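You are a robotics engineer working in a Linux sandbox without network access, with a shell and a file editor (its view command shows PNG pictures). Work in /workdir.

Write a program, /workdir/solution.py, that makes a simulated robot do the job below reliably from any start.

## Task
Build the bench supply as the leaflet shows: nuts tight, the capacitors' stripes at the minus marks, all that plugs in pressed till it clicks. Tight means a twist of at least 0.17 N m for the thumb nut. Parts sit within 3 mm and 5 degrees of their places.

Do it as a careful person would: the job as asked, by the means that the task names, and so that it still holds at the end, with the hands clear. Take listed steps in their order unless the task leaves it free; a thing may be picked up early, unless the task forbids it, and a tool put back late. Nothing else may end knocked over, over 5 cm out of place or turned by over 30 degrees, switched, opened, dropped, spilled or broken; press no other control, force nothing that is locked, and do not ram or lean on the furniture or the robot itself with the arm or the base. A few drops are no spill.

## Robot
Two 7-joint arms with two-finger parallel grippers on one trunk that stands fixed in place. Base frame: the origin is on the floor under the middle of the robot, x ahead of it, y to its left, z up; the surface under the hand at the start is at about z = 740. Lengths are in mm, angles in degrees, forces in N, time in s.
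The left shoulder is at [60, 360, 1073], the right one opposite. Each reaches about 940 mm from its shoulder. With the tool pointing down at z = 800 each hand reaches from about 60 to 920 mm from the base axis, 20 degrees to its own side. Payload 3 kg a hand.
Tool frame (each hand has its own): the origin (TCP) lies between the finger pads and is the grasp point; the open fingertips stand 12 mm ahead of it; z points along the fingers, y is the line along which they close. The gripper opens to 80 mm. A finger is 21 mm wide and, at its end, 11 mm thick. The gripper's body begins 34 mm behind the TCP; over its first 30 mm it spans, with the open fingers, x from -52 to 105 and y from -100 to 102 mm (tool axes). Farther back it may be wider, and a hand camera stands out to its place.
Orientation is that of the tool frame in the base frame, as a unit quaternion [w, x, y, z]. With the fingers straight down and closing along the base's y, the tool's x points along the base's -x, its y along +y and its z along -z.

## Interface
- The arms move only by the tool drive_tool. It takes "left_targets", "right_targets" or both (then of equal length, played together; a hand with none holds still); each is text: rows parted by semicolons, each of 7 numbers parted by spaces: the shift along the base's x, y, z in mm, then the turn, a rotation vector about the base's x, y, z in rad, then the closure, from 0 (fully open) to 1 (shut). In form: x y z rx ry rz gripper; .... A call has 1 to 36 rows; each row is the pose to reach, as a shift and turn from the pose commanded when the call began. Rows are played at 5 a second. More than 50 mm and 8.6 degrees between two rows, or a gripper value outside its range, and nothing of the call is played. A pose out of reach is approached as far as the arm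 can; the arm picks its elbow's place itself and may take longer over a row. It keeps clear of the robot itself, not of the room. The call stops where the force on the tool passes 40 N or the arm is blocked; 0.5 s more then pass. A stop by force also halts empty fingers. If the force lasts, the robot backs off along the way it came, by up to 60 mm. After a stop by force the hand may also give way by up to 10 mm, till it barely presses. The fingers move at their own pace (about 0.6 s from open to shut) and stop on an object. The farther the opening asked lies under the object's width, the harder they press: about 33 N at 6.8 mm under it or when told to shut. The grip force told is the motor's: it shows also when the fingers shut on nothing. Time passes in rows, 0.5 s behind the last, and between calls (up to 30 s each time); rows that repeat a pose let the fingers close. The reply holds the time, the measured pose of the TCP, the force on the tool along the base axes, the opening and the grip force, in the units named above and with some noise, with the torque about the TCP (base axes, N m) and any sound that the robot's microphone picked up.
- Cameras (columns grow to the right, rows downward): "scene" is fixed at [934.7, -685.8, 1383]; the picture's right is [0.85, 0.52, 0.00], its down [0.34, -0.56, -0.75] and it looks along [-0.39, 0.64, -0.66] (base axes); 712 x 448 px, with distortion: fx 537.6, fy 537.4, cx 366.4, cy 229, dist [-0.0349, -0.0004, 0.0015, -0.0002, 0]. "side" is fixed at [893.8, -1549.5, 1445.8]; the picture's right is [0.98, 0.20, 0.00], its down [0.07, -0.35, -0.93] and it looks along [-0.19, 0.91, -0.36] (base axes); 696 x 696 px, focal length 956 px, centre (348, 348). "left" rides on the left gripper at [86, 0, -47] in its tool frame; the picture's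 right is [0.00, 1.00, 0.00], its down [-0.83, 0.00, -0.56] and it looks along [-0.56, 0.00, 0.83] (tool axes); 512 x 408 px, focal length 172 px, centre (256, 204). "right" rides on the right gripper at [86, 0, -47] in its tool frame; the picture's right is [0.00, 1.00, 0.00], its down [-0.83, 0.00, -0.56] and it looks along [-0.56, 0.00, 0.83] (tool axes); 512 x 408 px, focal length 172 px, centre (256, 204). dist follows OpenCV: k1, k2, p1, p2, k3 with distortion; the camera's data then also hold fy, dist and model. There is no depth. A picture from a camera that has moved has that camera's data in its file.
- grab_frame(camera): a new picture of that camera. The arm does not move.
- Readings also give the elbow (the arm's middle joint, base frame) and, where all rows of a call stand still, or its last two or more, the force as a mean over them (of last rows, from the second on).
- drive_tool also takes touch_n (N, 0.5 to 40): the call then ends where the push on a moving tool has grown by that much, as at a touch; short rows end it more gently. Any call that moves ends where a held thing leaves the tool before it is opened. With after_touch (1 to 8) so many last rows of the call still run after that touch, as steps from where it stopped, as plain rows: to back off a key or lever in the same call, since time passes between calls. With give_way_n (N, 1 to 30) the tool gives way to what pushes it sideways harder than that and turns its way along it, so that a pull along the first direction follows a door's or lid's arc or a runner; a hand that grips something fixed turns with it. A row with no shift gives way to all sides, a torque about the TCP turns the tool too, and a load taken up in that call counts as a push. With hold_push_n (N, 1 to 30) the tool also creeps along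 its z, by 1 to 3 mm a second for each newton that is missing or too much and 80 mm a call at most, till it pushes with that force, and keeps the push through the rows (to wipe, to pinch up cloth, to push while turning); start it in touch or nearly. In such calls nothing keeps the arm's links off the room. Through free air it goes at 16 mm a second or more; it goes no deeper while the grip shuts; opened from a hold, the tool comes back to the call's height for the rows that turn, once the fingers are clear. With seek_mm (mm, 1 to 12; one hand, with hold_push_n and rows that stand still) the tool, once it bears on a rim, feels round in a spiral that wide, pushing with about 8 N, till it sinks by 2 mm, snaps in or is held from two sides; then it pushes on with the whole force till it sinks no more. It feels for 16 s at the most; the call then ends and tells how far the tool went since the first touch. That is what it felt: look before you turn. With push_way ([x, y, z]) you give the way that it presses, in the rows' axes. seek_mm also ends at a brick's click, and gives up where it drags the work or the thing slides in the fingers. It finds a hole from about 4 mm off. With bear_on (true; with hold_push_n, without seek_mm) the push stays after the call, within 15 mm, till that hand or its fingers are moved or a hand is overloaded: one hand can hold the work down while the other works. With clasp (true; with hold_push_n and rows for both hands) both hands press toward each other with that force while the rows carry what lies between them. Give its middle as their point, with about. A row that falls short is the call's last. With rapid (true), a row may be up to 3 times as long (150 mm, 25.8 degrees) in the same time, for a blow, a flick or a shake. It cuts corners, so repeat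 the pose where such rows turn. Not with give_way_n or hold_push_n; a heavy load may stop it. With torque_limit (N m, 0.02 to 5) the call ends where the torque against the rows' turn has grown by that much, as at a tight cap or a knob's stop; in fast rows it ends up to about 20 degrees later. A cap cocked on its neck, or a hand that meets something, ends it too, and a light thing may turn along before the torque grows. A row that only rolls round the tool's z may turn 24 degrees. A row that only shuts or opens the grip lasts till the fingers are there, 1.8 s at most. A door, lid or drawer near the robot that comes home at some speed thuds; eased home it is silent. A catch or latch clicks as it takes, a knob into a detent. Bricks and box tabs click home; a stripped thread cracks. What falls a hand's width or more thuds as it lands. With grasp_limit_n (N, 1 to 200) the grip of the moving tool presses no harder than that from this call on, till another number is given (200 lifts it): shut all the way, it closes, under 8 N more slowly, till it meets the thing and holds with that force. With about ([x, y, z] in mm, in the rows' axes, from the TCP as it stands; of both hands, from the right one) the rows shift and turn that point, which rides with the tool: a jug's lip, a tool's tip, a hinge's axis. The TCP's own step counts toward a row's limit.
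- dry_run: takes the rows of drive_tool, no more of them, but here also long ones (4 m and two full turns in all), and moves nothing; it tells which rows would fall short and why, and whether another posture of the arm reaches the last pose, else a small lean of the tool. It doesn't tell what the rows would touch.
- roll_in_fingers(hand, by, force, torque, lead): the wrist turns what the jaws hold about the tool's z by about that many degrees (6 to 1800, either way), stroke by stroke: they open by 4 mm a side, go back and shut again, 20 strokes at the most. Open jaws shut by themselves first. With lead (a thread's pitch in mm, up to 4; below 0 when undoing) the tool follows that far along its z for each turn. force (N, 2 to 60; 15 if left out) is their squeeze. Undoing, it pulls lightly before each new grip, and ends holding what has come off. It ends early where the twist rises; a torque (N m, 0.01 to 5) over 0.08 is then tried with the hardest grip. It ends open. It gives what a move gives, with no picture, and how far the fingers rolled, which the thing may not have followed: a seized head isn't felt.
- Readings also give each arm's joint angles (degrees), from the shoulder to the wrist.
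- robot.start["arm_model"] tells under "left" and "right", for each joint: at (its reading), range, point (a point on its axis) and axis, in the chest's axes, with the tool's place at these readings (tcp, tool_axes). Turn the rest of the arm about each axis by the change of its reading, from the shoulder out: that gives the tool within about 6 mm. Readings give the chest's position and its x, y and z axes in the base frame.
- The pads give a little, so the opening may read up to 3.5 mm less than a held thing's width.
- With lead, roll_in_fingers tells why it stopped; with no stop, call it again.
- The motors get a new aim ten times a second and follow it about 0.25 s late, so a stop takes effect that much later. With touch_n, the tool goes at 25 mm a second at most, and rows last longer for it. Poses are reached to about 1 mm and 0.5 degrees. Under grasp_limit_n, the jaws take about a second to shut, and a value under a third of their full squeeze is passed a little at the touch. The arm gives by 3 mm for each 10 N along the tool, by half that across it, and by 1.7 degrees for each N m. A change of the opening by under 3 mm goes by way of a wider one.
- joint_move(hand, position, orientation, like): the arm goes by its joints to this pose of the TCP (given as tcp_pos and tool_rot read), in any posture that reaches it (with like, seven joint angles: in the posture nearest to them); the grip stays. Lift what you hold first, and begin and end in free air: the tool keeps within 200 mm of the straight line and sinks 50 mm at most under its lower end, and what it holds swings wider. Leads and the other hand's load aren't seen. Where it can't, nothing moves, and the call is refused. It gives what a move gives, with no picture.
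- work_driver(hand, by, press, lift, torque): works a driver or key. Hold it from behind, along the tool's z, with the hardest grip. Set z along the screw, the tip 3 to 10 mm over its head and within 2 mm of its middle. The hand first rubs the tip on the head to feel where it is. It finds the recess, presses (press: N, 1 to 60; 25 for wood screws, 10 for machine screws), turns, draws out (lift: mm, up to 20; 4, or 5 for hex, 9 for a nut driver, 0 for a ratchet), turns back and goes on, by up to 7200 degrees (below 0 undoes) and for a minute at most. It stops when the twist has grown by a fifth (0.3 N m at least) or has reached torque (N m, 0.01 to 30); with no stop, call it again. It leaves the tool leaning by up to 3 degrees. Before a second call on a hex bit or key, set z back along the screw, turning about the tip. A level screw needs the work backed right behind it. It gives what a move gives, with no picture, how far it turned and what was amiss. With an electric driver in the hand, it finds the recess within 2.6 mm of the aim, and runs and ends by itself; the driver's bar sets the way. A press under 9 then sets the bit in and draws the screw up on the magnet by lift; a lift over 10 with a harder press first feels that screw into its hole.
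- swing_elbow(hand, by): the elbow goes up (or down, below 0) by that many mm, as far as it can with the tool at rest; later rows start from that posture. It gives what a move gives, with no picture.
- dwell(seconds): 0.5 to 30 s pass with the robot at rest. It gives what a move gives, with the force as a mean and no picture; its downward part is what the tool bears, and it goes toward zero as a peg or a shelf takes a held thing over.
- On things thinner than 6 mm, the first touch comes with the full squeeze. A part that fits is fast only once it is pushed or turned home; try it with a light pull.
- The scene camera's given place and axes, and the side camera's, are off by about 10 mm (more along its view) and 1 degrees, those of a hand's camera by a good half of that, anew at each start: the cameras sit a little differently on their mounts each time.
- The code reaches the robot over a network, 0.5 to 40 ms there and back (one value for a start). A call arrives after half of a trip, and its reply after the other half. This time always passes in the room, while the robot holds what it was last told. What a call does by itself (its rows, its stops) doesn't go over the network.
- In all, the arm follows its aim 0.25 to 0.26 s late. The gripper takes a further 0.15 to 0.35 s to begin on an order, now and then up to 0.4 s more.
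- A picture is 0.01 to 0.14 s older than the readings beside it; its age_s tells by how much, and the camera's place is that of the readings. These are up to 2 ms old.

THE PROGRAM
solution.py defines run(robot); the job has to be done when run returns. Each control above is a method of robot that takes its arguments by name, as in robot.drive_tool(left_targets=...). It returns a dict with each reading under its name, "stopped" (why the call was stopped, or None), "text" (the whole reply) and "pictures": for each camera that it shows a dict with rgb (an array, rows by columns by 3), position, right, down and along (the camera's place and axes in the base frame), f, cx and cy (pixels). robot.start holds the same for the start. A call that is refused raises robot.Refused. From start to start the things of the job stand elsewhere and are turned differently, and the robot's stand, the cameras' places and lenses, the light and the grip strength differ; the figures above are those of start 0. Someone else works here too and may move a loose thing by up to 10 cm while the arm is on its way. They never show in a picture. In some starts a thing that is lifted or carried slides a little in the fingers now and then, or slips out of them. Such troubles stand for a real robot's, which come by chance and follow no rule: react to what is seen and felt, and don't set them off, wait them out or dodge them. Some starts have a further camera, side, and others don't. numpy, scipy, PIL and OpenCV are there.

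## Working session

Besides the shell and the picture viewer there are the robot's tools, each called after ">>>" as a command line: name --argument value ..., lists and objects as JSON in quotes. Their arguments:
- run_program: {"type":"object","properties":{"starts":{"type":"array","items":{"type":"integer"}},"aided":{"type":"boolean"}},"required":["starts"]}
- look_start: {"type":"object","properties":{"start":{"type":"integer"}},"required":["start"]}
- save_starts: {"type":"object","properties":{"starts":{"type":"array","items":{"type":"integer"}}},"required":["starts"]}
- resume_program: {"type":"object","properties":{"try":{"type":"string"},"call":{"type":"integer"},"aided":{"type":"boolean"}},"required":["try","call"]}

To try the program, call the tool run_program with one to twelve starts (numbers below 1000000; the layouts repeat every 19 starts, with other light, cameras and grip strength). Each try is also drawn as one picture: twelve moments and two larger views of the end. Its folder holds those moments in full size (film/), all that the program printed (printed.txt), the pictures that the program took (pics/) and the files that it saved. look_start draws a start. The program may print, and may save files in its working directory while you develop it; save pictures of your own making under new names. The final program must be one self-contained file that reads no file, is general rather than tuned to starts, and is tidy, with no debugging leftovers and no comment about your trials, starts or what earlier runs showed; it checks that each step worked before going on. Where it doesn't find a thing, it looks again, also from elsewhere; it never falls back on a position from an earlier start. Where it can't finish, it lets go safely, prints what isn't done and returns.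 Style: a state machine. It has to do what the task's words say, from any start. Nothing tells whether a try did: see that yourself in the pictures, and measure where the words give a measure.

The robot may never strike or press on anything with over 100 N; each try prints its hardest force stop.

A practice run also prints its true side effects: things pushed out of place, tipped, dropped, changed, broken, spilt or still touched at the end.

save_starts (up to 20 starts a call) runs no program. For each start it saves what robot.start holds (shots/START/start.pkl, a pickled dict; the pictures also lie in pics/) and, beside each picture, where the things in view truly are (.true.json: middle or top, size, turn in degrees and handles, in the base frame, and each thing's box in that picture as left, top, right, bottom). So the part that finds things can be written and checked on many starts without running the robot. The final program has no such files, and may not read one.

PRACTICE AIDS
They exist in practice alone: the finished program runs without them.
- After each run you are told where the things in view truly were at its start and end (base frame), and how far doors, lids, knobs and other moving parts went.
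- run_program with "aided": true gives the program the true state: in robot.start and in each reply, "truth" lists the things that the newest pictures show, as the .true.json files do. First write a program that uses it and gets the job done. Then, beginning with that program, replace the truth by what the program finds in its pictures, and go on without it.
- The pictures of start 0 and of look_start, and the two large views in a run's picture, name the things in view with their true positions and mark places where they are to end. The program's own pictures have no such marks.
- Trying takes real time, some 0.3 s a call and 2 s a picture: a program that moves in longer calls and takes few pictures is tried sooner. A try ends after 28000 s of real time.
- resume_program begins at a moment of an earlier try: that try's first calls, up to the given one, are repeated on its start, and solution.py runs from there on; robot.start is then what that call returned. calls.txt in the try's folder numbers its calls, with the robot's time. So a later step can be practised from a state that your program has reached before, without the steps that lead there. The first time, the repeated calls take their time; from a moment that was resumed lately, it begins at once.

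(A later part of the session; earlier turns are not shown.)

View /workdir/dev/a.png

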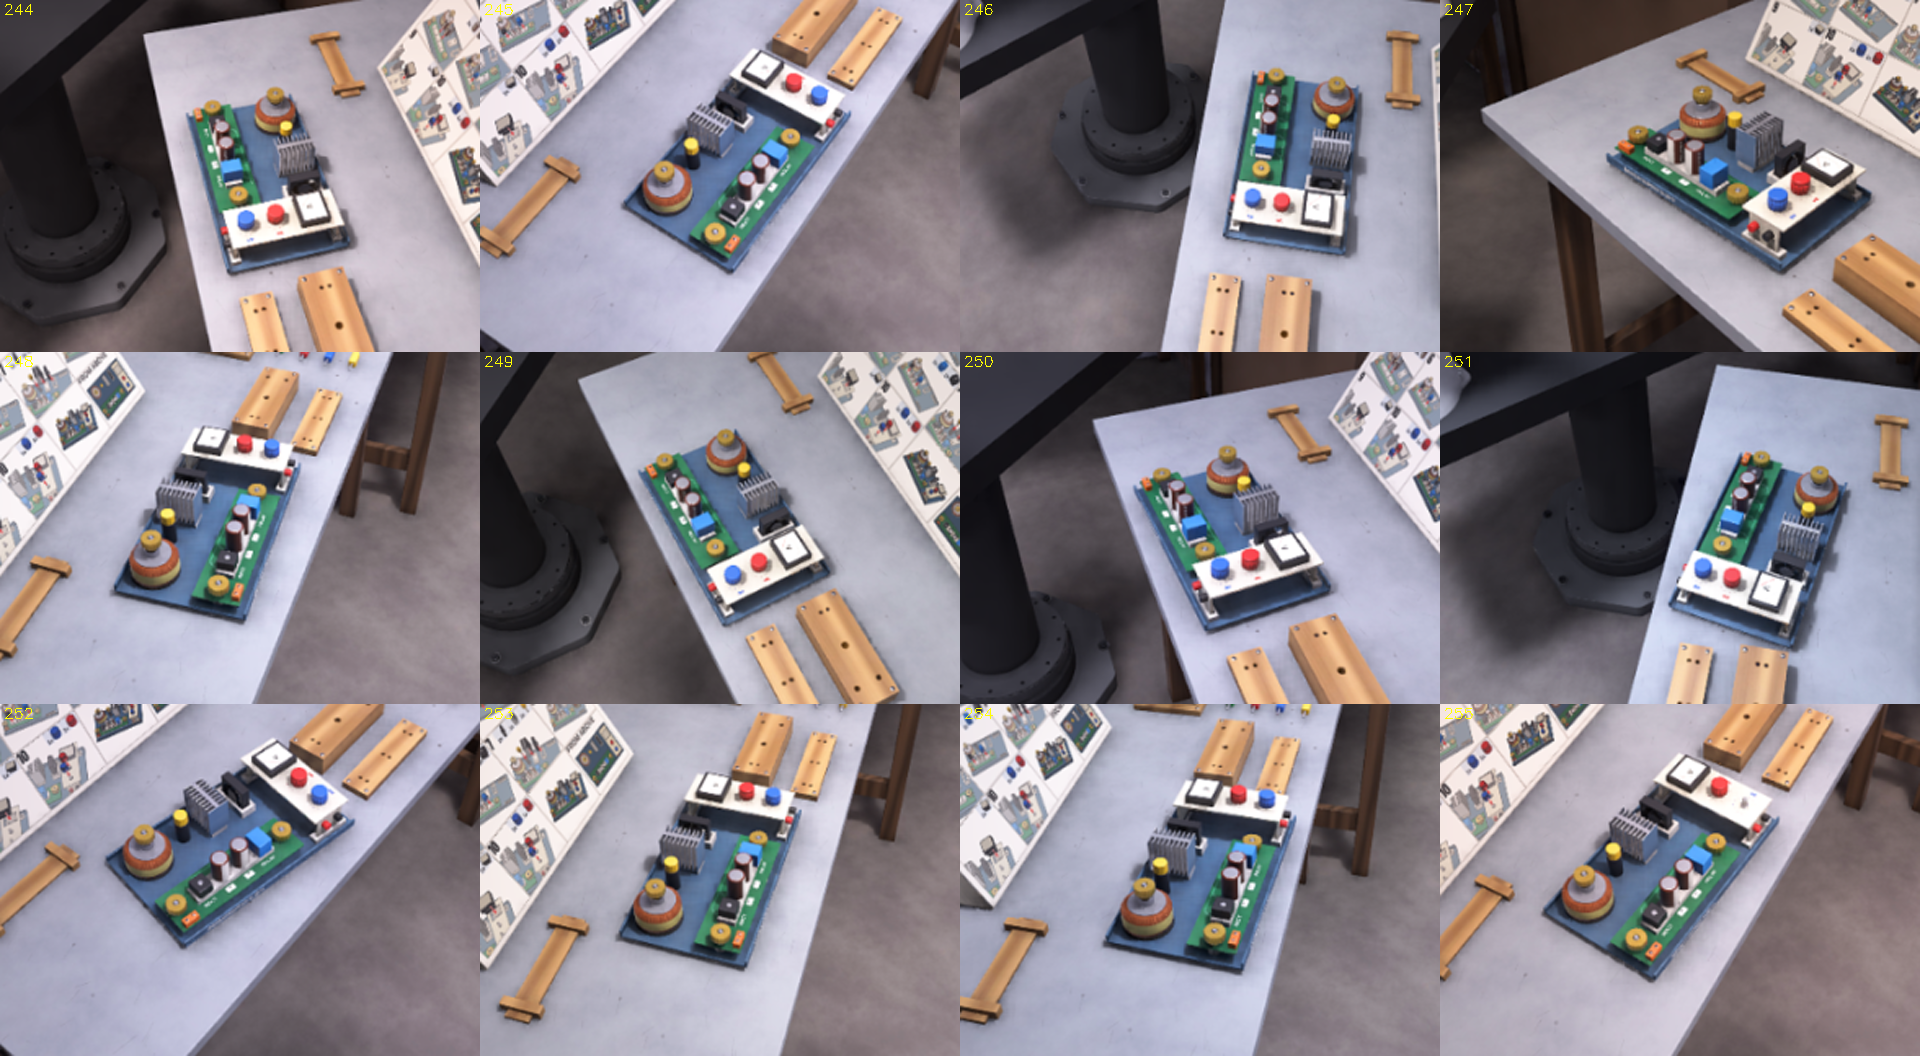

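View /workdir/dev/b.png

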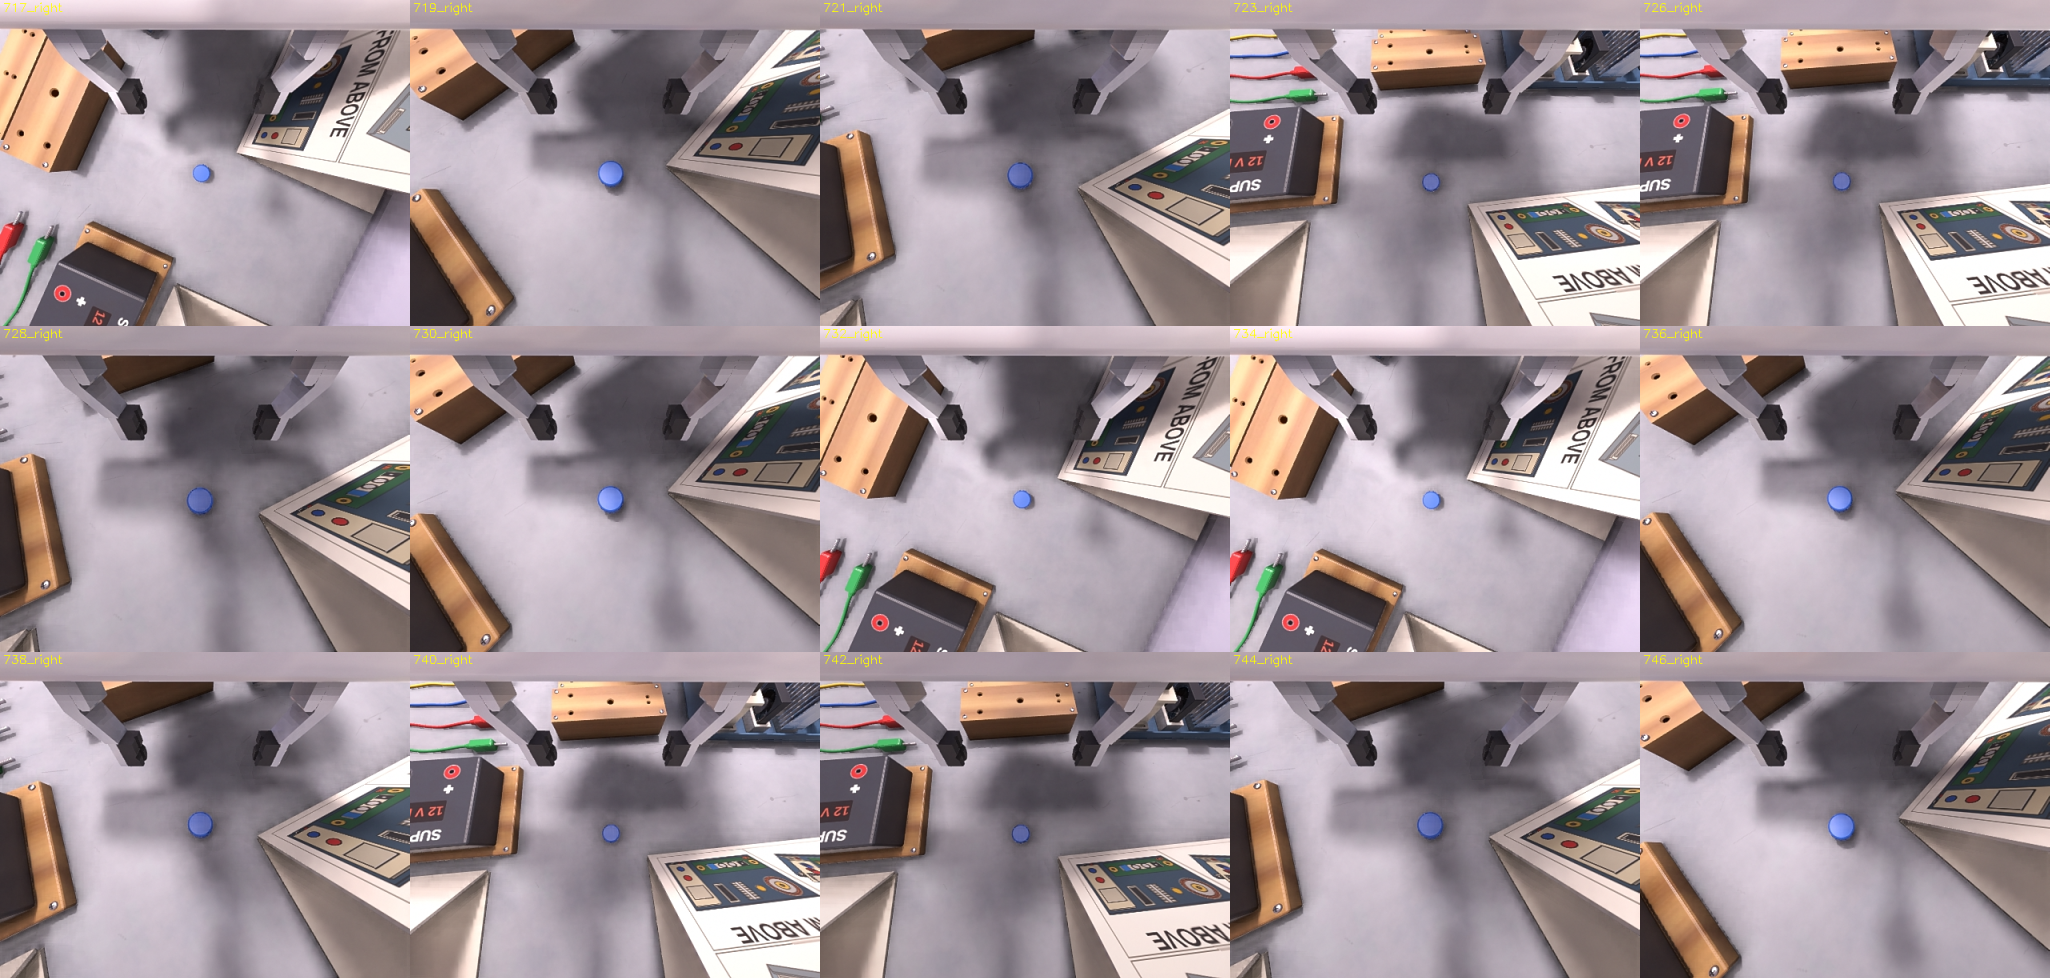

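```bash
cd /workdir; md5sum solution.py dev/solution_039.py; wc -l solution.py src/*; cat dev/mk.py; ls; ls dev
```

```text
9d5f2d4c6f7bb6b6233e95ae2298c905  solution.py
9d5f2d4c6f7bb6b6233e95ae2298c905  dev/solution_039.py
  2312 solution.py
   123 src/a_geom.py
   123 src/b_shapes.py
   164 src/c_parts.py
   203 src/d_view.py
   330 src/e_find.py
   186 src/f_arm.py
   222 src/g_bench.py
   429 src/h_plan.py
   534 src/i_job.py
  4626 total
import sys,glob,base64,zlib,pickle,re
s=''.join(open(f).read() for f in sorted(glob.glob('/workdir/src/*.py')))
S=[]
for a in sys.argv[1:]:
    if a.endswith('.pkl'):
        d=pickle.load(open(a,'rb'))
        if 'key' not in d: d['key']=pickle.load(open('/workdir/shots/%s/start.pkl'%re.search(r'start(\d+)',a)[1],'rb'))['left_tcp_pos']
        S.append(d)
    else: s+='\n'+open(f'/workdir/dev/{a}.py').read()
if S: s+='\nimport base64,zlib,pickle\nSTATES=pickle.loads(zlib.decompress(base64.b64decode(%r)))\n'%base64.b64encode(zlib.compress(pickle.dumps(S)))
open('/workdir/solution.py','w').write(s.rstrip()+'\n')
any_w069.pkl
any_w089.pkl
any_w112.pkl
any_w135.pkl
any_w155.pkl
any_w171.pkl
any_w187.pkl
any_w189.pkl
any_w196.pkl
any_w208.pkl
dev
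pics
runs
shots
solution.py
src
start0
a.png
all19.sh
b.png
b_005_start10.pkl
b_005_start4.pkl
b_014_start0.pkl
b_014_start2.pkl
b_014_start5.pkl
b_014_start8.pkl
ba.py
c1.py
c2.py
crop.py
d1.py
d2.py
d3.py
d4.py
d5.py
d6.py
dl.sh
dl2.sh
e10.py
e11.py
e12.py
e13.py
e20.py
e21.py
e22.py
e23.py
e24.py
e25.py
e26.py
e27.py
e28.py
e29.py
e3.py
e30.py
e31.py
e32.py
e33.py
e34.py
e35.py
e36.py
e37.py
e38.py
e39.py
e4.py
e40.py
e41.py
e42.py
e43.py
e44.py
e45.py
e46.py
e47.py
e48.py
e49.py
e5.py
e50.py
e6.py
e60.py
e61.py
e62.py
e63.py
e7.py
e8.py
e9.py
ed.py
endv.py
ev.py
geo.py
hook.py
inhand.py
k5.py
k6.py
k7.py
k8.py
k9.py
last.py
leaf.py
lg.sh
lg2.sh
lib0.py
lint.py
m1.png
m2.png
meas.py
meas2.py
meas3.py
meas4.py
mk.py
mock.py
mont.py
o1.py
off.py
p1.py
p2.py
par46.sh
s1.pkl
snaps.py
solution_039.py
src_bak1
src_bak10
src_bak11
src_bak12
src_bak13
src_bak14
src_bak15
src_bak2
src_bak3
src_bak4
src_bak5
src_bak6
src_bak7
src_bak8
src_bak9
st
t1.py
t2.py
tab.py
trace.py
tri.py
x1.py
x2.py
x20.py
x21.py
x22.py
x23.py
x3.py
x30.py
x31.py
x4.py
x40.py
x41.py
x42.py
x5.py
x6.py
xl.py
```

```bash
cd /workdir; cat dev/hook.py dev/trace.py; python3 dev/mk.py hook trace; cat src/h_plan.py
```

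```text
import pickle, time, os
def log(*a): print(*a,file=open('log.txt','a'))
def fmt(T): return '[%.1f %.1f %.1f | yaw %.1f tilt %.1f]'%(T[0,3],T[1,3],T[2,3]-TABLE,yaw_of(T if T[2,2]>0 else T@turn('y',180)),tilt_of(T if T[2,2]>0 else T@turn('y',180)))
import re
class Spy:
    def __init__(s,r): s.r=r;s.start=r.start;s.Refused=r.Refused;s.n=0;s.t=0;s.truth=r.start.get('truth')
    def __getattr__(s,k):
        f=getattr(s.r,k)
        def g(**kw):
            rep=f(**kw)
            if k!='dry_run': s.n+=1
            s.t=rep.get('time',s.t)
            if rep.get('truth'): s.truth=rep['truth']
            if k=='grab_frame': return rep
            h=kw.get('hand') or ('left' if 'left_targets' in kw else 'right' if 'right_targets' in kw else None)
            o={a:b for a,b in kw.items() if not a.endswith('targets') and a!='hand'}
            ex=[l for l in rep['text'].split('\n') if not re.match(r'(time|left|right|chest)[ _:]',l)]
            rows=kw.get(f'{h}_targets','').split(';')
            if h and 'time' in rep:
                print(h,rep[h+'_tcp_pos'],rep[h+'_tool_rot'],rep[h+'_joint angles'],rep[h+'_elbow'],file=open('joints.txt','a'))
                p=rep[h+'_tcp_pos'];log('   #%d t=%.0f %s %s n=%d last=%s %s -> %.1f %.1f %.1f F%s M%s op %.1f g %.0f %s'%(s.n,rep['time'],k[:5],h[0],len(rows),[round(float(v),1) for v in rows[-1].split()[:3]],o or '',p[0],p[1],p[2]-TABLE,rep[h+'_wrist_force'],rep[h+'_moment'],rep[h+'_opening'],rep[h+'_grasp_force'],' / '.join(ex)))
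            else: log('   #%d'%s.n,k,o,rep['text'].replace('\n',' / ')[:400])
            return rep
        return g
_look=Arm.look;_cnt=[0]
def _look2(self):
    v=_look(self);_cnt[0]+=1;v.name='w%03d_%s'%(_cnt[0],self.side)
    pickle.dump(dict(rgb=v.rgb,told=v.told,tool=v.tool,opening=v.opening,pose=v.pose,f=v.focal,bench=v.bench_colour,truth=self.robot.truth if hasattr(self.robot,'n') else None),open(v.name+'.pkl','wb'));log('   look',v.name);return v
Arm.look=_look2
def overlay(v,things,name=None,others=(),k=4):
    px=np.vstack([edge_pixels(v,t.kind,t.pose,[o for o in list(things)+list(others) if o is not t])[1] for t in things])
    if not len(px): return
    lo=np.maximum(px.min(0)-14,0).astype(int);hi=(px.max(0)+14).astype(int);k=min(500/(hi-lo)[0],400/(hi-lo)[1])
    im=cv2.resize(v.rgb[lo[1]:hi[1],lo[0]:hi[0],::-1],None,fx=k,fy=k,interpolation=cv2.INTER_CUBIC)
    for a in px: cv2.circle(im,tuple(((a-lo+.5)*k-.5).round().astype(int).tolist()),1,(255,0,255),-1)
    im=im[::-1,::-1].copy()
    if name: cv2.putText(im,name,(3,14),0,.5,(0,255,255),1);cv2.imwrite('o_%s.png'%name,im)
    return im
def B(u,w,z): return np.array([(u+w)*.70711,(w-u)*.70711,z])
TR={'supply chassis':('CHASSIS',0),'ring transformer':('RING',0),'clamp disc':('DISC',0),'board spacer':('SPACER',0),'regulator board':('BOARD',12),'cooling fan':('FAN',0),'thumb nut':('NUT',0),'smoothing capacitor':('CAPACITOR',11),'square rectifier':('RECTIFIER',11),'cube relay':('RELAY',32),'fuse carrier':('FUSE',32),'heat sink':('SINK',32)}
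def from_truth(tr): return [Thing(globals()[TR[t['name']][0]],placed(*t['centre'][:2],TABLE+TR[t['name']][1],t['yaw'])) for t in tr if t['name'] in TR]
def dump_state(j,f):
    b=j.bench;pickle.dump(dict(key=j.robot.start['left_tcp_pos'],things=[(t.kind.name,t.pose,b.things.index(t.base) if t.base else None) for t in b.things],leaflet=b.leaflet,outline=b.outline,holes=[(t.kind.name,t.pose) for t in b.holes],seen={k.name:p for k,p in b.last_seen.items()},mounts={a.side:a.mount for a in j.arms},colours={a.side:a.bench_colour for a in j.arms},todo=len(j.todo),arm=j.arm.side,plugged=[b.things.index(t) for _,t in j.plugged],sounds=list(j.sounds)),open(f,'wb'))
def load_state(j,S):
    K={v.name:v for v in globals().values() if isinstance(v,Kind) and v not in(STRIPED,FINS_UP)};T=[Thing(K[n],p) for n,p,_ in S['things']]
    for t,(_,_,i) in zip(T,S['things']): t.base=None if i is None else T[i]
    b=j.bench=Bench(T[0]);b.things=T;b.leaflet=S['leaflet'];b.outline=S['outline'];b.holes=[Thing(K[n],p) for n,p in S['holes']];b.last_seen={K[n]:p for n,p in S['seen'].items()};j.todo=j.todo[len(j.todo)-S['todo']:]
    j.plugged=[(min((s for s in leaflet_steps() if s.kind is T[i].kind),key=lambda s:distance(b.seat(s),T[i].pose)),T[i]) for i in S['plugged']];j.sounds+=S['sounds']
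    for a in j.arms: a.mount=S['mounts'][a.side];a.bench_colour=S['colours'][a.side]
    j.arms.sort(key=lambda a:a.side!=S['arm'])
def plan_text(j,p):
    g=p.grasp;return '%s %s %s score %.2f ease %.2f/%.2f w %.0f skew %d z %.0f lean %.0f->%.0f bank %.0f yaw %.0f->%.0f open %d/%d cost %.2f %s'%(p.thing.kind.name,'PINCH' if g.slack>4 else p.step.fixing.name,p.arm.side,p.score,p.pick.ease,p.end.ease,g.width,g.skew,g.pose[2,3],p.pick.stance[4],p.end.stance[4],p.pick.stance[5],p.pick.stance[3],p.end.stance[3],round(p.pick.opening),round(p.end.opening),g.cost,fmt2(p.thing.pose))
def fmt2(T): return '[%.1f %.1f %.1f | yaw %.1f tilt %.1f]'%(T[0,3],T[1,3],T[2,3]-TABLE,yaw_of(T),tilt_of(T))
def _wrap_state(name):
    f=getattr(Job,name)
    def g(self,*a):
        t0=time.process_time()
        if self.robot.t>globals().get('CAP',1500) and name=='choose': log('!! CAP');return State.FINISH
        log('>>',name,self.todo[0].kind.name if self.todo else '')
        try: r=f(self,*a)
        except Exception as e: log('!! TROUBLE',name,repr(e));raise
        if name in('choose','recover') and self.plan and r in(State.PICK,State.CARRY): log('plan',plan_text(self,self.plan),'cpu %.0f'%(time.process_time()-t0))
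        if name=='survey':
            log('stock',[(t.kind.name,fmt(t.pose)) for t in self.bench.things if t.base is None],'missing',[k.name for k in self.bench.missing()],'cpu %.0f'%(time.process_time()-t0),'call',self.robot.n)
        if name=='locate' and self.located: log('judge located',self.located.kind.name,fmt2(self.located.pose))
        if name in('survey','check'): dump_state(self,'st_%03d.pkl'%self.robot.n)
        return r
    setattr(Job,name,g)
for _s in State:
    if _s is not State.DONE: _wrap_state(_s.value)
import sys
_fit=fit
def fit(kind,pose,views,others=(),freedom=None,axes=None,**k):
    p,q=_fit(kind,pose,views,others,freedom,axes,**k);who=sys._getframe(1).f_code.co_name
    if who.startswith(('check','follow')) or who=='<genexpr>' and sys._getframe(3).f_code.co_name=='check_hold':
        A=axes if axes is not None else pose;d=(carry(p,kind.middle)-carry(pose,kind.middle))@A[:3,:3];r=np.degrees(twist(pose,p))@A[:3,:3]
        log('fit',who.replace('<genexpr>','check_slid'),kind.name,d.round(1),r.round(1),'%.2f'%q)
    return p,q
_judge=judge
def judge(kind,pose,views,others):
    p,q=_judge(kind,pose,views,others);who=sys._getframe(1).f_code.co_name
    if who in('pick','shows'): log('judge',who,kind.name,(inverse(pose)@p)[:3,3].round(1),'%.1f'%wrap(yaw_of(p)-yaw_of(pose)),'%.2f'%q)
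    return p,q
_anyhow=find_anyhow
def find_anyhow(kind,views,target,reach,others,hint):
    t0=time.process_time();p,q=_anyhow(kind,views,target,reach,others,hint);log('judge anyhow',kind.name,[v.name[:4] for v in views],target.round(),reach,fmt2(p),carry(p,kind.middle).round(),'%.2f'%q,'cpu %.0f'%(time.process_time()-t0))
    pickle.dump(dict(kind=kind.name,views=[v.name for v in views],target=target,reach=reach,hint=hint,things=[(t.kind.name,t.pose) for t in others],pose=p,q=q),open('any_%s.pkl'%views[0].name[:4],'wb'));return p,q
_drive=Arm.drive;_job=[None]
def _drive2(self,*a,**k):
    r=_drive(self,*a,**k);j=_job[0]
    if j and self.held is not None and j.plan and ('touch_n' in k or 'hold_push_n' in k):
        S=j.bench.seat(j.plan.step);e=self.pose@self.held;log('      err',((e-S)[:3,3]@turn('z',yaw_of(j.bench.chassis.pose))[:3,:3]).round(1),(np.degrees(twist(S,e))@S[:3,:3]).round(1))
    return r
Arm.drive=_drive2
def make_job(robot):
    j=_job[0]=Job(Spy(robot))
    near=[S for S in globals().get('STATES',[]) if np.linalg.norm(np.array(S['key'])-robot.start['left_tcp_pos'])<2 or robot.start['time']>1]
    if near:
        load_state(j,near[0]);j.survey=lambda:State.CHOOSE
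        if robot.start['time']<1:
            j.arms[1].swing(j.arms[1].home,HOME_POSTURE);j.unwind()
    return j
_hp=Bench.hiding_places
Bench.hiding_places=lambda s,k:_hp(s,k)[:globals().get('PLACES',6)]
def run(robot):
    j=make_job(robot);j.run();log('END',len(j.todo),j.sounds)
# ---------------------------------------------------------------- the leaflet's steps

class Fixing(Enum):
    REST = "stands loose on the bench"
    RACK = "stands in its rack"
    STACK = "slides into its place"
    SCREW = "is screwed down a stud"
    PLUG = "is pressed in till it clicks"
    CLIP = "is let go just short of its seat and pushed home"


@dataclass(eq=False)
class Step:
    """A part's seat on its base, how far above the seat it begins to enter, and what holds it there."""
    number: int
    kind: Kind
    base: Kind
    seat: np.ndarray
    entry: float
    fixing: Fixing

    @property
    def any_turn(self):
        return self.kind.period == 0 and self.kind is not CAPACITOR

    @property
    def thread(self):
        """How far above its seat the part stops when it is set down."""
        return 6.0 if self.fixing is Fixing.SCREW else 0.0

    @property
    def clicks(self):
        return self.fixing in (Fixing.PLUG, Fixing.CLIP)

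    @property
    def detour(self):
        return self.fixing in (Fixing.REST, Fixing.RACK)


def leaflet_steps():
    return [
        *[Step(2, SPACER, CHASSIS, shift(*at, 9), 33, Fixing.STACK) for at in SHORT_STUDS],
        Step(2, RING, CHASSIS, shift(*TALL_STUD, 10), 59, Fixing.STACK),
        Step(3, BOARD, CHASSIS, shift(-37, -43, 23), 19, Fixing.STACK),
        Step(3, DISC, CHASSIS, shift(*TALL_STUD, 40), 29, Fixing.STACK),
        *[Step(4, NUT, CHASSIS, shift(*at, 25), 17, Fixing.SCREW) for at in SHORT_STUDS],
        Step(4, NUT, CHASSIS, shift(*TALL_STUD, 52), 17, Fixing.SCREW),
        *[Step(5, CAPACITOR, BOARD, shift(x, 0, 10), 7, Fixing.PLUG) for x in SOCKETS[1:3]],
        Step(6, RELAY, BOARD, shift(SOCKETS[3], 0, 10), 7, Fixing.PLUG),
        Step(6, RECTIFIER, BOARD, shift(SOCKETS[0], 0, 10), 7, Fixing.PLUG),
        Step(7, FUSE, CHASSIS, shift(*FUSE_HOLDER, 43), 27, Fixing.PLUG),
        Step(7, SINK, CHASSIS, shift(*SINK_SEAT, 17), 7, Fixing.PLUG),
        Step(7, FAN, CHASSIS, shift(*FAN_SLOT, 9), 13, Fixing.STACK),
        Step(8, PANEL, CHASSIS, shift(101, 0, 9), 8, Fixing.PLUG),
        Step(9, METER, PANEL, shift(*WINDOW, 27), 16, Fixing.CLIP),
        Step(10, RED_KNOB, PANEL, shift(*SHAFTS[0], 46), 11, Fixing.CLIP),
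        Step(10, BLUE_KNOB, PANEL, shift(*SHAFTS[1], 46), 11, Fixing.CLIP),
    ]


# ---------------------------------------------------------------- taking hold

@dataclass
class Grasp:
    """The tool's pose on a part that it holds, the part's width there, and what speaks against it.

    With a skew the hand comes at that angle to the part, which turns as the fingers shut.
    With a flip the part is taken to be that other way up, which makes no difference to it.
    The fingers may shut farther than the width by the slack.
    """
    pose: np.ndarray
    width: float
    cost: float
    skew: float = 0.0
    tumbled: bool = False
    flip: np.ndarray = field(default_factory=shift)
    slack: float = 4.0

    @property
    def approach(self):
        return self.flip @ placed(*self.pose[:3, 3], self.skew) @ shift(*-self.pose[:3, 3]) @ self.pose

    @property
    def span(self):
        return self.width + 41 * abs(math.sin(math.radians(self.skew)))


ROUND, ACROSS, ALONG = range(0, 360, 10), (0, 180), (90, -90)
STEEP, FLAT = (0, -10, 10, -17, 17, -24, 24, -31, -38, -45), (-38, -43, -48, -54)


def from_above(tip, width, yaws=ROUND, at=(0, 0), leans=STEEP, cost=0.0, skew=0.0):
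    """Grasps of a standing part, with the fingertips reaching down to the height tip."""
    return [Grasp(shift(*at, tip + tip_depth(lean)) @ pointing_down(yaw, lean), width, cost + 0.006 * abs(lean), skew)
            for lean in leans for yaw in yaws]


KNOB_GRASPS = from_above(3, 20.2) + from_above(8, 20.2, cost=0.1) + [
    replace(grasp, pose=grasp.pose @ shift(z=-5))
    for grasp in from_above(3, 20.2, range(0, 360, 5), leans=FLAT, cost=0.12)]
GRASPS = {
    SPACER: from_above(3, 14) + from_above(7, 14, cost=0.15),
    RING: from_above(19.5, 58.4, leans=(0,)),
    DISC: from_above(3.8, 17.4),
    BOARD: from_above(3.5, 20, ALONG, (-78, -25), (0, 10, -10)),
    NUT: from_above(4.5, 24) + from_above(9.5, 24, cost=0.2),
    CAPACITOR: from_above(15, 21.8) + from_above(24, 21.8, cost=0.1),
    RELAY: from_above(5, 25.6, ACROSS),
    RECTIFIER: from_above(3, 21.4, ACROSS),
    SINK: from_above(24, 49.8, ACROSS),
    FUSE: from_above(2.5, 16.4),
    FAN: from_above(24, 12, ALONG) + from_above(24, 41, ACROSS) + from_above(29, 41, ACROSS, leans=FLAT, cost=0.05)
    + [grasp for yaw in ALONG for skew in (0, -12, 12, -24, 24)
       for grasp in from_above(27, 12, (yaw,), (0, yaw / 10), FLAT, 0.1, skew)],
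    PANEL: from_above(36, 56.4, ALONG, (0, -10)) + from_above(46.5, 44, ACROSS, (0, -28.2), cost=0.05)
    + from_above(34, 19, ACROSS, (0, 60.6), cost=0.5),
    METER: [grasp for tip, cost in ((18.5, 0), (22, 0.15)) for width, yaws in ((42.7, ALONG), (37, ACROSS))
            for grasp in from_above(tip, width, yaws, cost=cost)],
    RED_KNOB: KNOB_GRASPS,
    BLUE_KNOB: KNOB_GRASPS,
}
# By which of its solids a tumbled part may be taken, if not by its body alone.
HANDLES = {PANEL: (0, 2)}
PUSH_SPOTS = {PANEL: [(*SHAFTS[0], 56), (27, -28, 42.8), (-27, -28, 42.8)]}
BENCH_LEANS = (0, -15, 15, -30, 25, -39, 31, -46, 36, -53)


def hand_depth(lean):
    """How high the TCP has to stay above the bench at this lean."""
    return max(tip_depth(lean) + 1.5, 8 - carry(pointing_down(0, lean), HAND_CORNERS)[:, 2].min())


def upright_grid(xs, zs):
    return np.array([(x, 0, z) for x in xs for z in zs])


def tumbled_grasps(kind, body, pose):
    """Grasps across one solid of a part that is not upright; turning the hand about its y then rights the part."""
    full_bite, fall = min(2 + 0.25 * kind.span, 10), math.degrees(math.atan2(pose[2, 1], pose[2, 0]))
    for yaw, length, width in body.sections(fall):
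        frame = placed(*body.at, 0, yaw)
        x, y, z = (pose @ frame)[2, :3]
        if abs(y) > 0.37 or width > 66:
            continue
        tilt, skin, half = math.degrees(math.atan2(x, z)), carry(inverse(frame), kind.skin), length / 2
        face = upright_grid(np.linspace(-half, half, 1 + int(length / 4)), np.linspace(body.low, body.high, 12))
        places = upright_grid(np.arange(-half - 20, half + 20, 1.5), np.arange(body.low - 20, body.high + 20, 1.5))
        beside = skin[np.abs(np.abs(skin[:, 1]) - width / 2 - 5) < 4]

        def spare_height(tilt, lean):
            up = turn("y", tilt)[:3, 2]
            return places @ up - (skin @ up).min() - hand_depth(lean)

        def overlap(points, axes, back):
            across, _, deep = np.moveaxis((points @ axes)[None] - (places @ axes)[:, None], -1, 0)
            return np.min([10.5 - np.abs(across), 12 - deep, deep + back], axis=0).max(1, initial=-np.inf)

        for pick_lean in BENCH_LEANS:
            lean = wrap(pick_lean - tilt)
            end_lean, axes = np.clip(lean, -46, 31), pointing_down(0, lean)[:3, :3]
            bite = overlap(face, axes, 8).clip(None, full_bite)
            spare = spare_height(tilt, pick_lean), spare_height(end_lean - lean, end_lean)
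            worth = bite + 0.3 * spare[1].clip(None, 0) + 0.05 * np.minimum(*spare).clip(0, 6)
            worth[(spare[0] < 0) | (bite < 3) | (overlap(beside, axes, 40) > -2)
                  | (places @ axes[:, 2] > (skin @ axes[:, 2]).min() + 26)] = -np.inf
            for best in {np.where(spare[0] >= least, worth, -np.inf).argmax() for least in (0, 3.5, 8)}:
                if worth[best] > 0:
                    cost = 0.003 * abs(pick_lean) + 0.5 * abs(y) + 0.5 * (1 - bite[best] / full_bite)
                    yield Grasp(frame @ shift(*places[best]) @ pointing_down(0, lean), width, cost, tumbled=True)


def grasps_for(kind, pose):
    flips = [flip for flip in kind.flips if not upright(pose) and tilt_of(pose @ flip) < tilt_of(pose) + 20]
    tumbled = [replace(grasp, flip=flip) for flip in flips for index in HANDLES.get(kind, (0,))
               for grasp in tumbled_grasps(kind, kind.solids[index], pose @ flip)]
    return (GRASPS[kind] if tilt_of(pose) < 25 else []) + tumbled


def pinches(kind, pose):
    """Grasps from above at any yaw, good only for bringing a part into the open as it lies."""
    skin, middle = carry(pose, kind.skin), carry(pose, kind.balance)
    for yaw, lean in itertools.product(range(0, 360, 10), (0, 15, -15, -30, -45)):
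        tool = shift(*middle) @ pointing_down(yaw, lean)
        x, y, z = carry(inverse(tool), skin).T
        least = max(-24 - z.min(), (skin[:, 2].min() + hand_depth(lean) - middle[2]) / math.cos(math.radians(lean)), 0)
        for back in (least, 8) if least < 6 else (least,) if least < 10 else ():
            met = y[(np.abs(x) < 12) & (z < 13 - back)]
            if len(met) and np.ptp(met) < 66:
                place = inverse(pose) @ tool @ shift(0, (met.min() + met.max()) / 2, -back)
                cost = 0.003 * abs(lean) + 0.02 * back + 0.01 * np.ptp(met)
                yield Grasp(place, np.ptp(met), cost, slack=max(np.ptp(met) - 3, 4))


def tipped(kind, pose, axis):
    """The pose on the bench that a part tips into about this axis when it is let go; in doubt, the worse one."""
    points, angles = carry(pose, kind.skin), np.radians(np.arange(-120, 121, 3))
    middle = carry(pose, kind.balance)
    ups = np.outer(np.cos(angles), UP) + np.outer(np.sin(angles), np.cross(UP, axis))
    heights, ends = ((middle - points) @ ups.T).max(0), []
    for i in (38, 42):
        while 0 < i < 80 and heights[i] > heights[i - 1:i + 2].min():
            i += heights[i - 1:i + 2].argmin() - 1
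        ends.append(shift(*middle[:2], TABLE + heights[i]) @ spin(angles[i] * axis) @ shift(*-middle) @ pose)
    return levelled(kind, max(ends, key=tilt_of))


def awkwardness(kind, pose):
    """How far the part is from being righted. The rectifier cannot be righted at once with one pin above the other."""
    return tilt_of(pose) / 60 + 2 * abs(pose[2, 1]) * (kind is RECTIFIER)


# ---------------------------------------------------------------- planning

DETOUR_COST = 0.25


@dataclass
class Hold:
    """A pose of the hand on a part: how comfortable it is, up to 1, and how wide the fingers can open."""
    stance: np.ndarray
    ease: float
    opening: float


@dataclass
class Plan:
    """One way to carry a part to the seat of a step."""
    score: float
    step: Step
    arm: Arm
    thing: Thing
    grasp: Grasp
    pick: Hold
    end: Hold
    failures: int = 0

    @property
    def approach(self):
        return self.thing.pose @ self.grasp.approach


def best_first(entries):
    """Yields plans, the best first. An entry is a score and a plan, or the most to hope for and more entries."""
    queue, order = [], itertools.count()
    while True:
        for score, entry in entries:
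            heapq.heappush(queue, (-score, next(order), entry))
        if not queue:
            return
        entries = heapq.heappop(queue)[2]
        if isinstance(entries, Plan):
            yield entries
            entries = ()


class Planner:
    """Finds ways to bring one thing to the seat of a step, or to a place from which that is easier."""

    def __init__(self, bench, arms, thing, step):
        self.bench, self.arms, self.thing, self.kind, self.step = bench, arms, thing, thing.kind, step
        self.obstacles, self.holds = bench.obstacles(thing), {}

    def hold(self, arm, tool, width):
        """The hand at this pose round something so wide; None if it is out of reach or would touch anything."""
        key = arm.side, width, tuple(tool.round(2).ravel())
        if key not in self.holds:
            reach, options = arm.comfort(tool), []
            for play in (6, 4, 2.5) if reach > 0 else ():
                room = self.bench.room(arm, tool, width + 2 * play, self.obstacles, 10.0)
                if room > 1:
                    options.append((min(reach, (room - 1) / 7) - 0.04 * (6 - play), width + 2 * play))
                if not -3 < room < 8:
                    break
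            self.holds[key] = Hold(arm.stance(tool), *max(options)) if options else None
        return self.holds[key]

    def entries(self, pose, ends, grasps=grasps_for):
        """Entries for best_first with the thing at this pose. For a grasp, ends gives costs and groups of steps."""
        for grasp, arm in itertools.product(grasps(self.kind, pose), self.arms):
            cost = grasp.cost + 0.03 * (arm is not self.arms[0])
            yield 1 - cost, self.take(arm, grasp, pose, cost, ends)

    def take(self, arm, grasp, pose, cost, ends):
        pick = self.hold(arm, pose @ grasp.approach, grasp.span)
        for more, steps in ends(grasp) if pick else ():
            yield pick.ease - cost - more, self.bring(arm, grasp, pick, cost + more, steps)

    def bring(self, arm, grasp, pick, cost, steps):
        for step in steps:
            end = self.hold(arm, raised(self.bench.seat(step), step.thread) @ grasp.pose, grasp.width)
            if end:
                effort = steps_for(pick.stance - arm.stance(arm.pose), 40) + steps_for(end.stance - pick.stance, 40)
                score = min(pick.ease, end.ease) + 0.1 * (pick.ease + end.ease - 2) - cost - 0.002 * effort
                yield score, Plan(score, step, arm, self.thing, grasp, pick, end)

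    def in_seat(self, grasp):
        """The step with each turn that the part may have. Only parts with pins go in with the hand lying flat."""
        lean, step = heading_of(grasp.pose)[1], self.step
        if -60 < lean < 45 and not (grasp.tumbled and abs(lean) > 25 and not self.kind.pins):
            yaws = range(0, 360, 20) if step.any_turn else (0,)
            yield 0, (replace(step, seat=step.seat @ turn("z", yaw)) for yaw in yaws)

    def aside(self, grasp):
        """The steps that put the part into a hole of its rack, or on a free spot as upright as may be."""
        kind, own_lean = self.kind, heading_of(grasp.pose)[1]
        rise = max(tip_depth(own_lean) + 2 - grasp.pose[2, 3], 0)
        if -60 < own_lean < 45 and rise < kind.pins - 3.5:
            yaws = range(0, 360, 20) if self.step.any_turn else (0, 180)
            steps = self.detours(self.free_holes, yaws, shift(z=rise), Fixing.RACK, kind.pins - rise)
            yield 0.003 * abs(own_lean), steps
        for lean in (own_lean, *(BENCH_LEANS if grasp.tumbled and abs(own_lean) > 25 else ())):
            if -60 < lean < 40:
                pose = pointing_down(0, lean) @ inverse(grasp.pose)
                height = max(-carry(pose, kind.skin)[:, 2].min(), hand_depth(lean))
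                pose = shift(*-carry(pose, kind.middle)[:2], height) @ pose
                after = raised(tipped(kind, pose, np.array([0, 1, 0])), -TABLE)
                fall = carry(pose, kind.middle)[2] - carry(after, kind.middle)[2]
                cost = 0.003 * abs(lean) + 0.03 * abs(fall) + awkwardness(kind, after)
                if not (kind.pins and upright(after)):
                    yield cost, self.detours(self.free_spots, range(0, 360, 30), pose, Fixing.REST, 0)

    def as_it_lies(self, _):
        """The steps that put the part on a free spot, the same way up as it is."""
        x, y, _ = carry(self.thing.pose, self.kind.middle)
        pose = shift(-x, -y, -self.thing.skin()[:, 2].min()) @ self.thing.pose
        yield 0, self.detours(self.free_spots, range(0, 360, 30), pose, Fixing.REST, 0)

    def detours(self, places, yaws, pose, fixing, entry):
        back = inverse(self.bench.chassis.pose)
        for place, yaw in itertools.product(places, yaws):
            yield Step(self.step.number, self.kind, CHASSIS, back @ place @ turn("z", yaw) @ pose, entry, fixing)

    @cached_property
    def free_spots(self):
        return [shift(*spot) for spot in self.bench.free_spots(self.thing)]

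    @cached_property
    def free_holes(self):
        return [hole.pose for hole in self.bench.holes if hole.kind is self.kind
                and all(distance(hole.pose, thing.pose) > 8 for thing in self.bench.others(self.thing))]

    def direct(self):
        return self.entries(self.thing.pose, self.in_seat)

    def onward(self, grasp):
        yield from self.in_seat(grasp)
        if grasp.tumbled:
            yield from ((cost + DETOUR_COST, steps) for cost, steps in self.aside(grasp))

    def roundabout(self):
        return self.by_outlook(self.entries(self.thing.pose, self.aside))

    def rescue(self):
        return self.by_outlook(self.entries(self.thing.pose, self.as_it_lies, pinches))

    def by_outlook(self, entries):
        """Plans that first put the thing aside, the best first, judged also by how it can go on from there."""
        found = {}
        for plan in itertools.islice(best_first(entries), 300):
            after = self.bench.seat(plan.step)
            if plan.step.fixing is Fixing.REST:
                after = tipped(self.kind, after, (after @ plan.grasp.pose)[:3, 1])
            key = round(tilt_of(after) / 30), round(plan.end.stance[3] / 60), plan.arm.side
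            if key not in found and len(found) < 10:
                following = next(best_first(self.entries(after, self.onward)), None)
                score = min(plan.score + awkwardness(self.kind, after), following.score if following else -5)
                found[key] = replace(plan, score=score + 0.05 * plan.score - DETOUR_COST)
        return sorted(found.values(), key=lambda plan: -plan.score)

    def put_down(self, arm, grasp):
        """The best plan to put aside the thing that is in the hand, or None."""
        pick = Hold(arm.stance(arm.pose), 1, arm.opening)
        return next(best_first((1 - cost, self.bring(arm, grasp, pick, cost, steps))
                               for cost, steps in self.aside(grasp)), None)

    def fingertips(self, spots, way=(0, 0, 0)):
        """An arm and its pose with the shut fingertips on one of the spots, free to go this way from there; or None."""
        for spot, lean, arm in itertools.product(spots, (0, -17, -31, -45), self.arms):
            options = []
            for tool in (shift(*spot) @ grasp.pose for grasp in from_above(0, 0, leans=(lean,))):
                first = self.hold(arm, tool, 0)
                if first and first.ease > -0.1 and self.hold(arm, shift(*way) @ tool, 0):
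                    options.append((first.ease - angle(tool, arm.pose) / 360, tool))
            if options:
                return arm, max(options, key=lambda option: option[0])[1]
        return None

    def push(self):
        """An arm and its pose for pushing the thing home, or None."""
        top = max(self.kind.solids, key=lambda solid: solid.high)
        return self.fingertips(carry(self.thing.pose, PUSH_SPOTS.get(self.kind, [(*top.at, top.high)])))

    def drag(self):
        """An arm, its pose on top of the thing and the way by which to drag that into the open; or None."""
        skin = self.thing.skin()
        walls = KDTree(self.obstacles[self.obstacles[:, 2] > skin[:, 2].min() + 4][:, :2])
        others = [other for other in self.bench.others(self.thing) if other.gap(skin).min() < 45]

        def gap(way):
            return min([other.gap(skin + way + 2 * UP).min() for other in others], default=0)

        def gain(way):
            reach = max(arm.spare_reach(shift(*skin.mean(0) + way) @ pointing_down(-45)) for arm in self.arms)
            return (min(walls.query((skin + way)[:, :2])[0].min(), 25) + 0.6 * min(reach, 40)
                    + 0.4 * min(self.bench.before_leaflet(skin + way), 80) - 0.1 * np.linalg.norm(way))

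        ways = [turn("z", yaw)[:3, 0] * length for yaw in range(0, 360, 15) for length in (20, 40, 70)]
        ways = [way for way in ways if self.bench.inside(skin.mean(0) + way) > min(self.bench.inside(skin.mean(0)), 0)
                and min(gap(share * way) for share in np.linspace(0.1, 1, 7)) > min(gap(0 * way), 0) - 1.5]
        top = skin[skin[:, 2] > skin[:, 2].max() - 1.5]
        for way in sorted(ways, key=gain, reverse=True)[:6]:
            middle, ahead = top.mean(0), way / np.linalg.norm(way)
            found = self.fingertips([middle, middle + ahead * max(((top - middle) @ ahead).max() - 3, 7)], way)
            if found:
                return *found, way
        return None


def viewpoints(bench, arm, target, height):
    """The poses from which this hand can look at the target from about this height, in the order of their yaws."""
    obstacles, tools = bench.obstacles(), []
    for yaw in range(0, 360, 20):
        options = (shift(*target + rise * UP) @ pointing_down(yaw, lean) @ shift(-30, 0, -height)
                   for rise in (0, 25, 50) for lean in (0, -20, 20, -35))
        tools += itertools.islice((tool for tool in options if arm.comfort(tool) > 0.5
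                                   and bench.room(arm, tool, 80.0, obstacles, 15.0) > 14), 1)
    return sorted(tools, key=lambda tool: arm.stance(tool)[3])
```

>>> run_program --starts '[255]'

```text
start 255: the program ran to its end; ended at 1187 s after 652 calls; force stops 0; side effects: none; picture: runs/040_start255/film.png
truly, at the start (base frame, mm): supply chassis middle [591.0, -61.0, 774.0], turned -50.0 degrees; ring transformer middle [368.0, 101.0, 755.0], turned -47.0 degrees; clamp disc middle [410.0, 26.0, 746.0], turned -49.0 degrees; board spacer middle [531.0, 125.0, 747.0], turned -72.0 degrees; board spacer middle [465.0, 178.0, 747.0], turned -22.0 degrees; regulator board middle [576.0, 187.0, 757.0], turned -45.0 degrees; cooling fan middle [931.0, -197.0, 760.0], turned -27.0 degrees; thumb nut middle [390.0, 169.0, 748.0], turned -36.0 degrees; thumb nut middle [426.0, 141.0, 748.0], turned -47.0 degrees; thumb nut middle [462.0, 97.0, 748.0], turned -53.0 degrees; smoothing capacitor middle [732.0, -286.0, 765.0], turned -45.0 degrees; smoothing capacitor middle [770.0, -325.0, 765.0], turned -45.0 degrees; square rectifier middle [694.0, -248.0, 755.0], turned -45.0 degrees; cube relay middle [750.0, -192.0, 780.0], turned -45.0 degrees; fuse carrier middle [786.0, -228.0, 765.0], turned -45.0 degrees; heat sink middle [824.0, -265.0, 791.0], turned -45.0 degrees
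truly, at the end (base frame, mm): supply chassis middle [590.0, -61.0, 774.0], turned -50.0 degrees; ring transformer middle [563.0, 40.0, 765.0], turned -87.0 degrees; clamp disc middle [563.0, 39.0, 786.0], turned -48.0 degrees; board spacer middle [483.0, 1.0, 756.0], turned -72.0 degrees; board spacer middle [585.0, -122.0, 756.0], turned -22.0 degrees; regulator board middle [534.0, -61.0, 768.0], turned -51.0 degrees; cooling fan middle [652.0, -65.0, 769.0], turned 130.0 degrees; thumb nut middle [563.0, 40.0, 800.0], turned -61.0 degrees; thumb nut middle [585.0, -122.0, 773.0], turned -69.0 degrees; thumb nut middle [482.0, 1.0, 773.0], turned -77.0 degrees; smoothing capacitor middle [525.0, -49.0, 787.0], turned -51.0 degrees; smoothing capacitor middle [542.0, -72.0, 787.0], turned -51.0 degrees; square rectifier middle [505.0, -26.0, 777.0], turned -51.0 degrees; cube relay middle [562.0, -94.0, 781.0], turned -51.0 degrees; fuse carrier middle [598.0, 0.0, 776.0], turned -26.0 degrees; heat sink middle [623.0, -30.0, 776.0], turned -50.0 degrees
choose: there is no way to take the fan
drag: the fan could not be taken as it lay
drag: the fan could not be taken as it lay
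```

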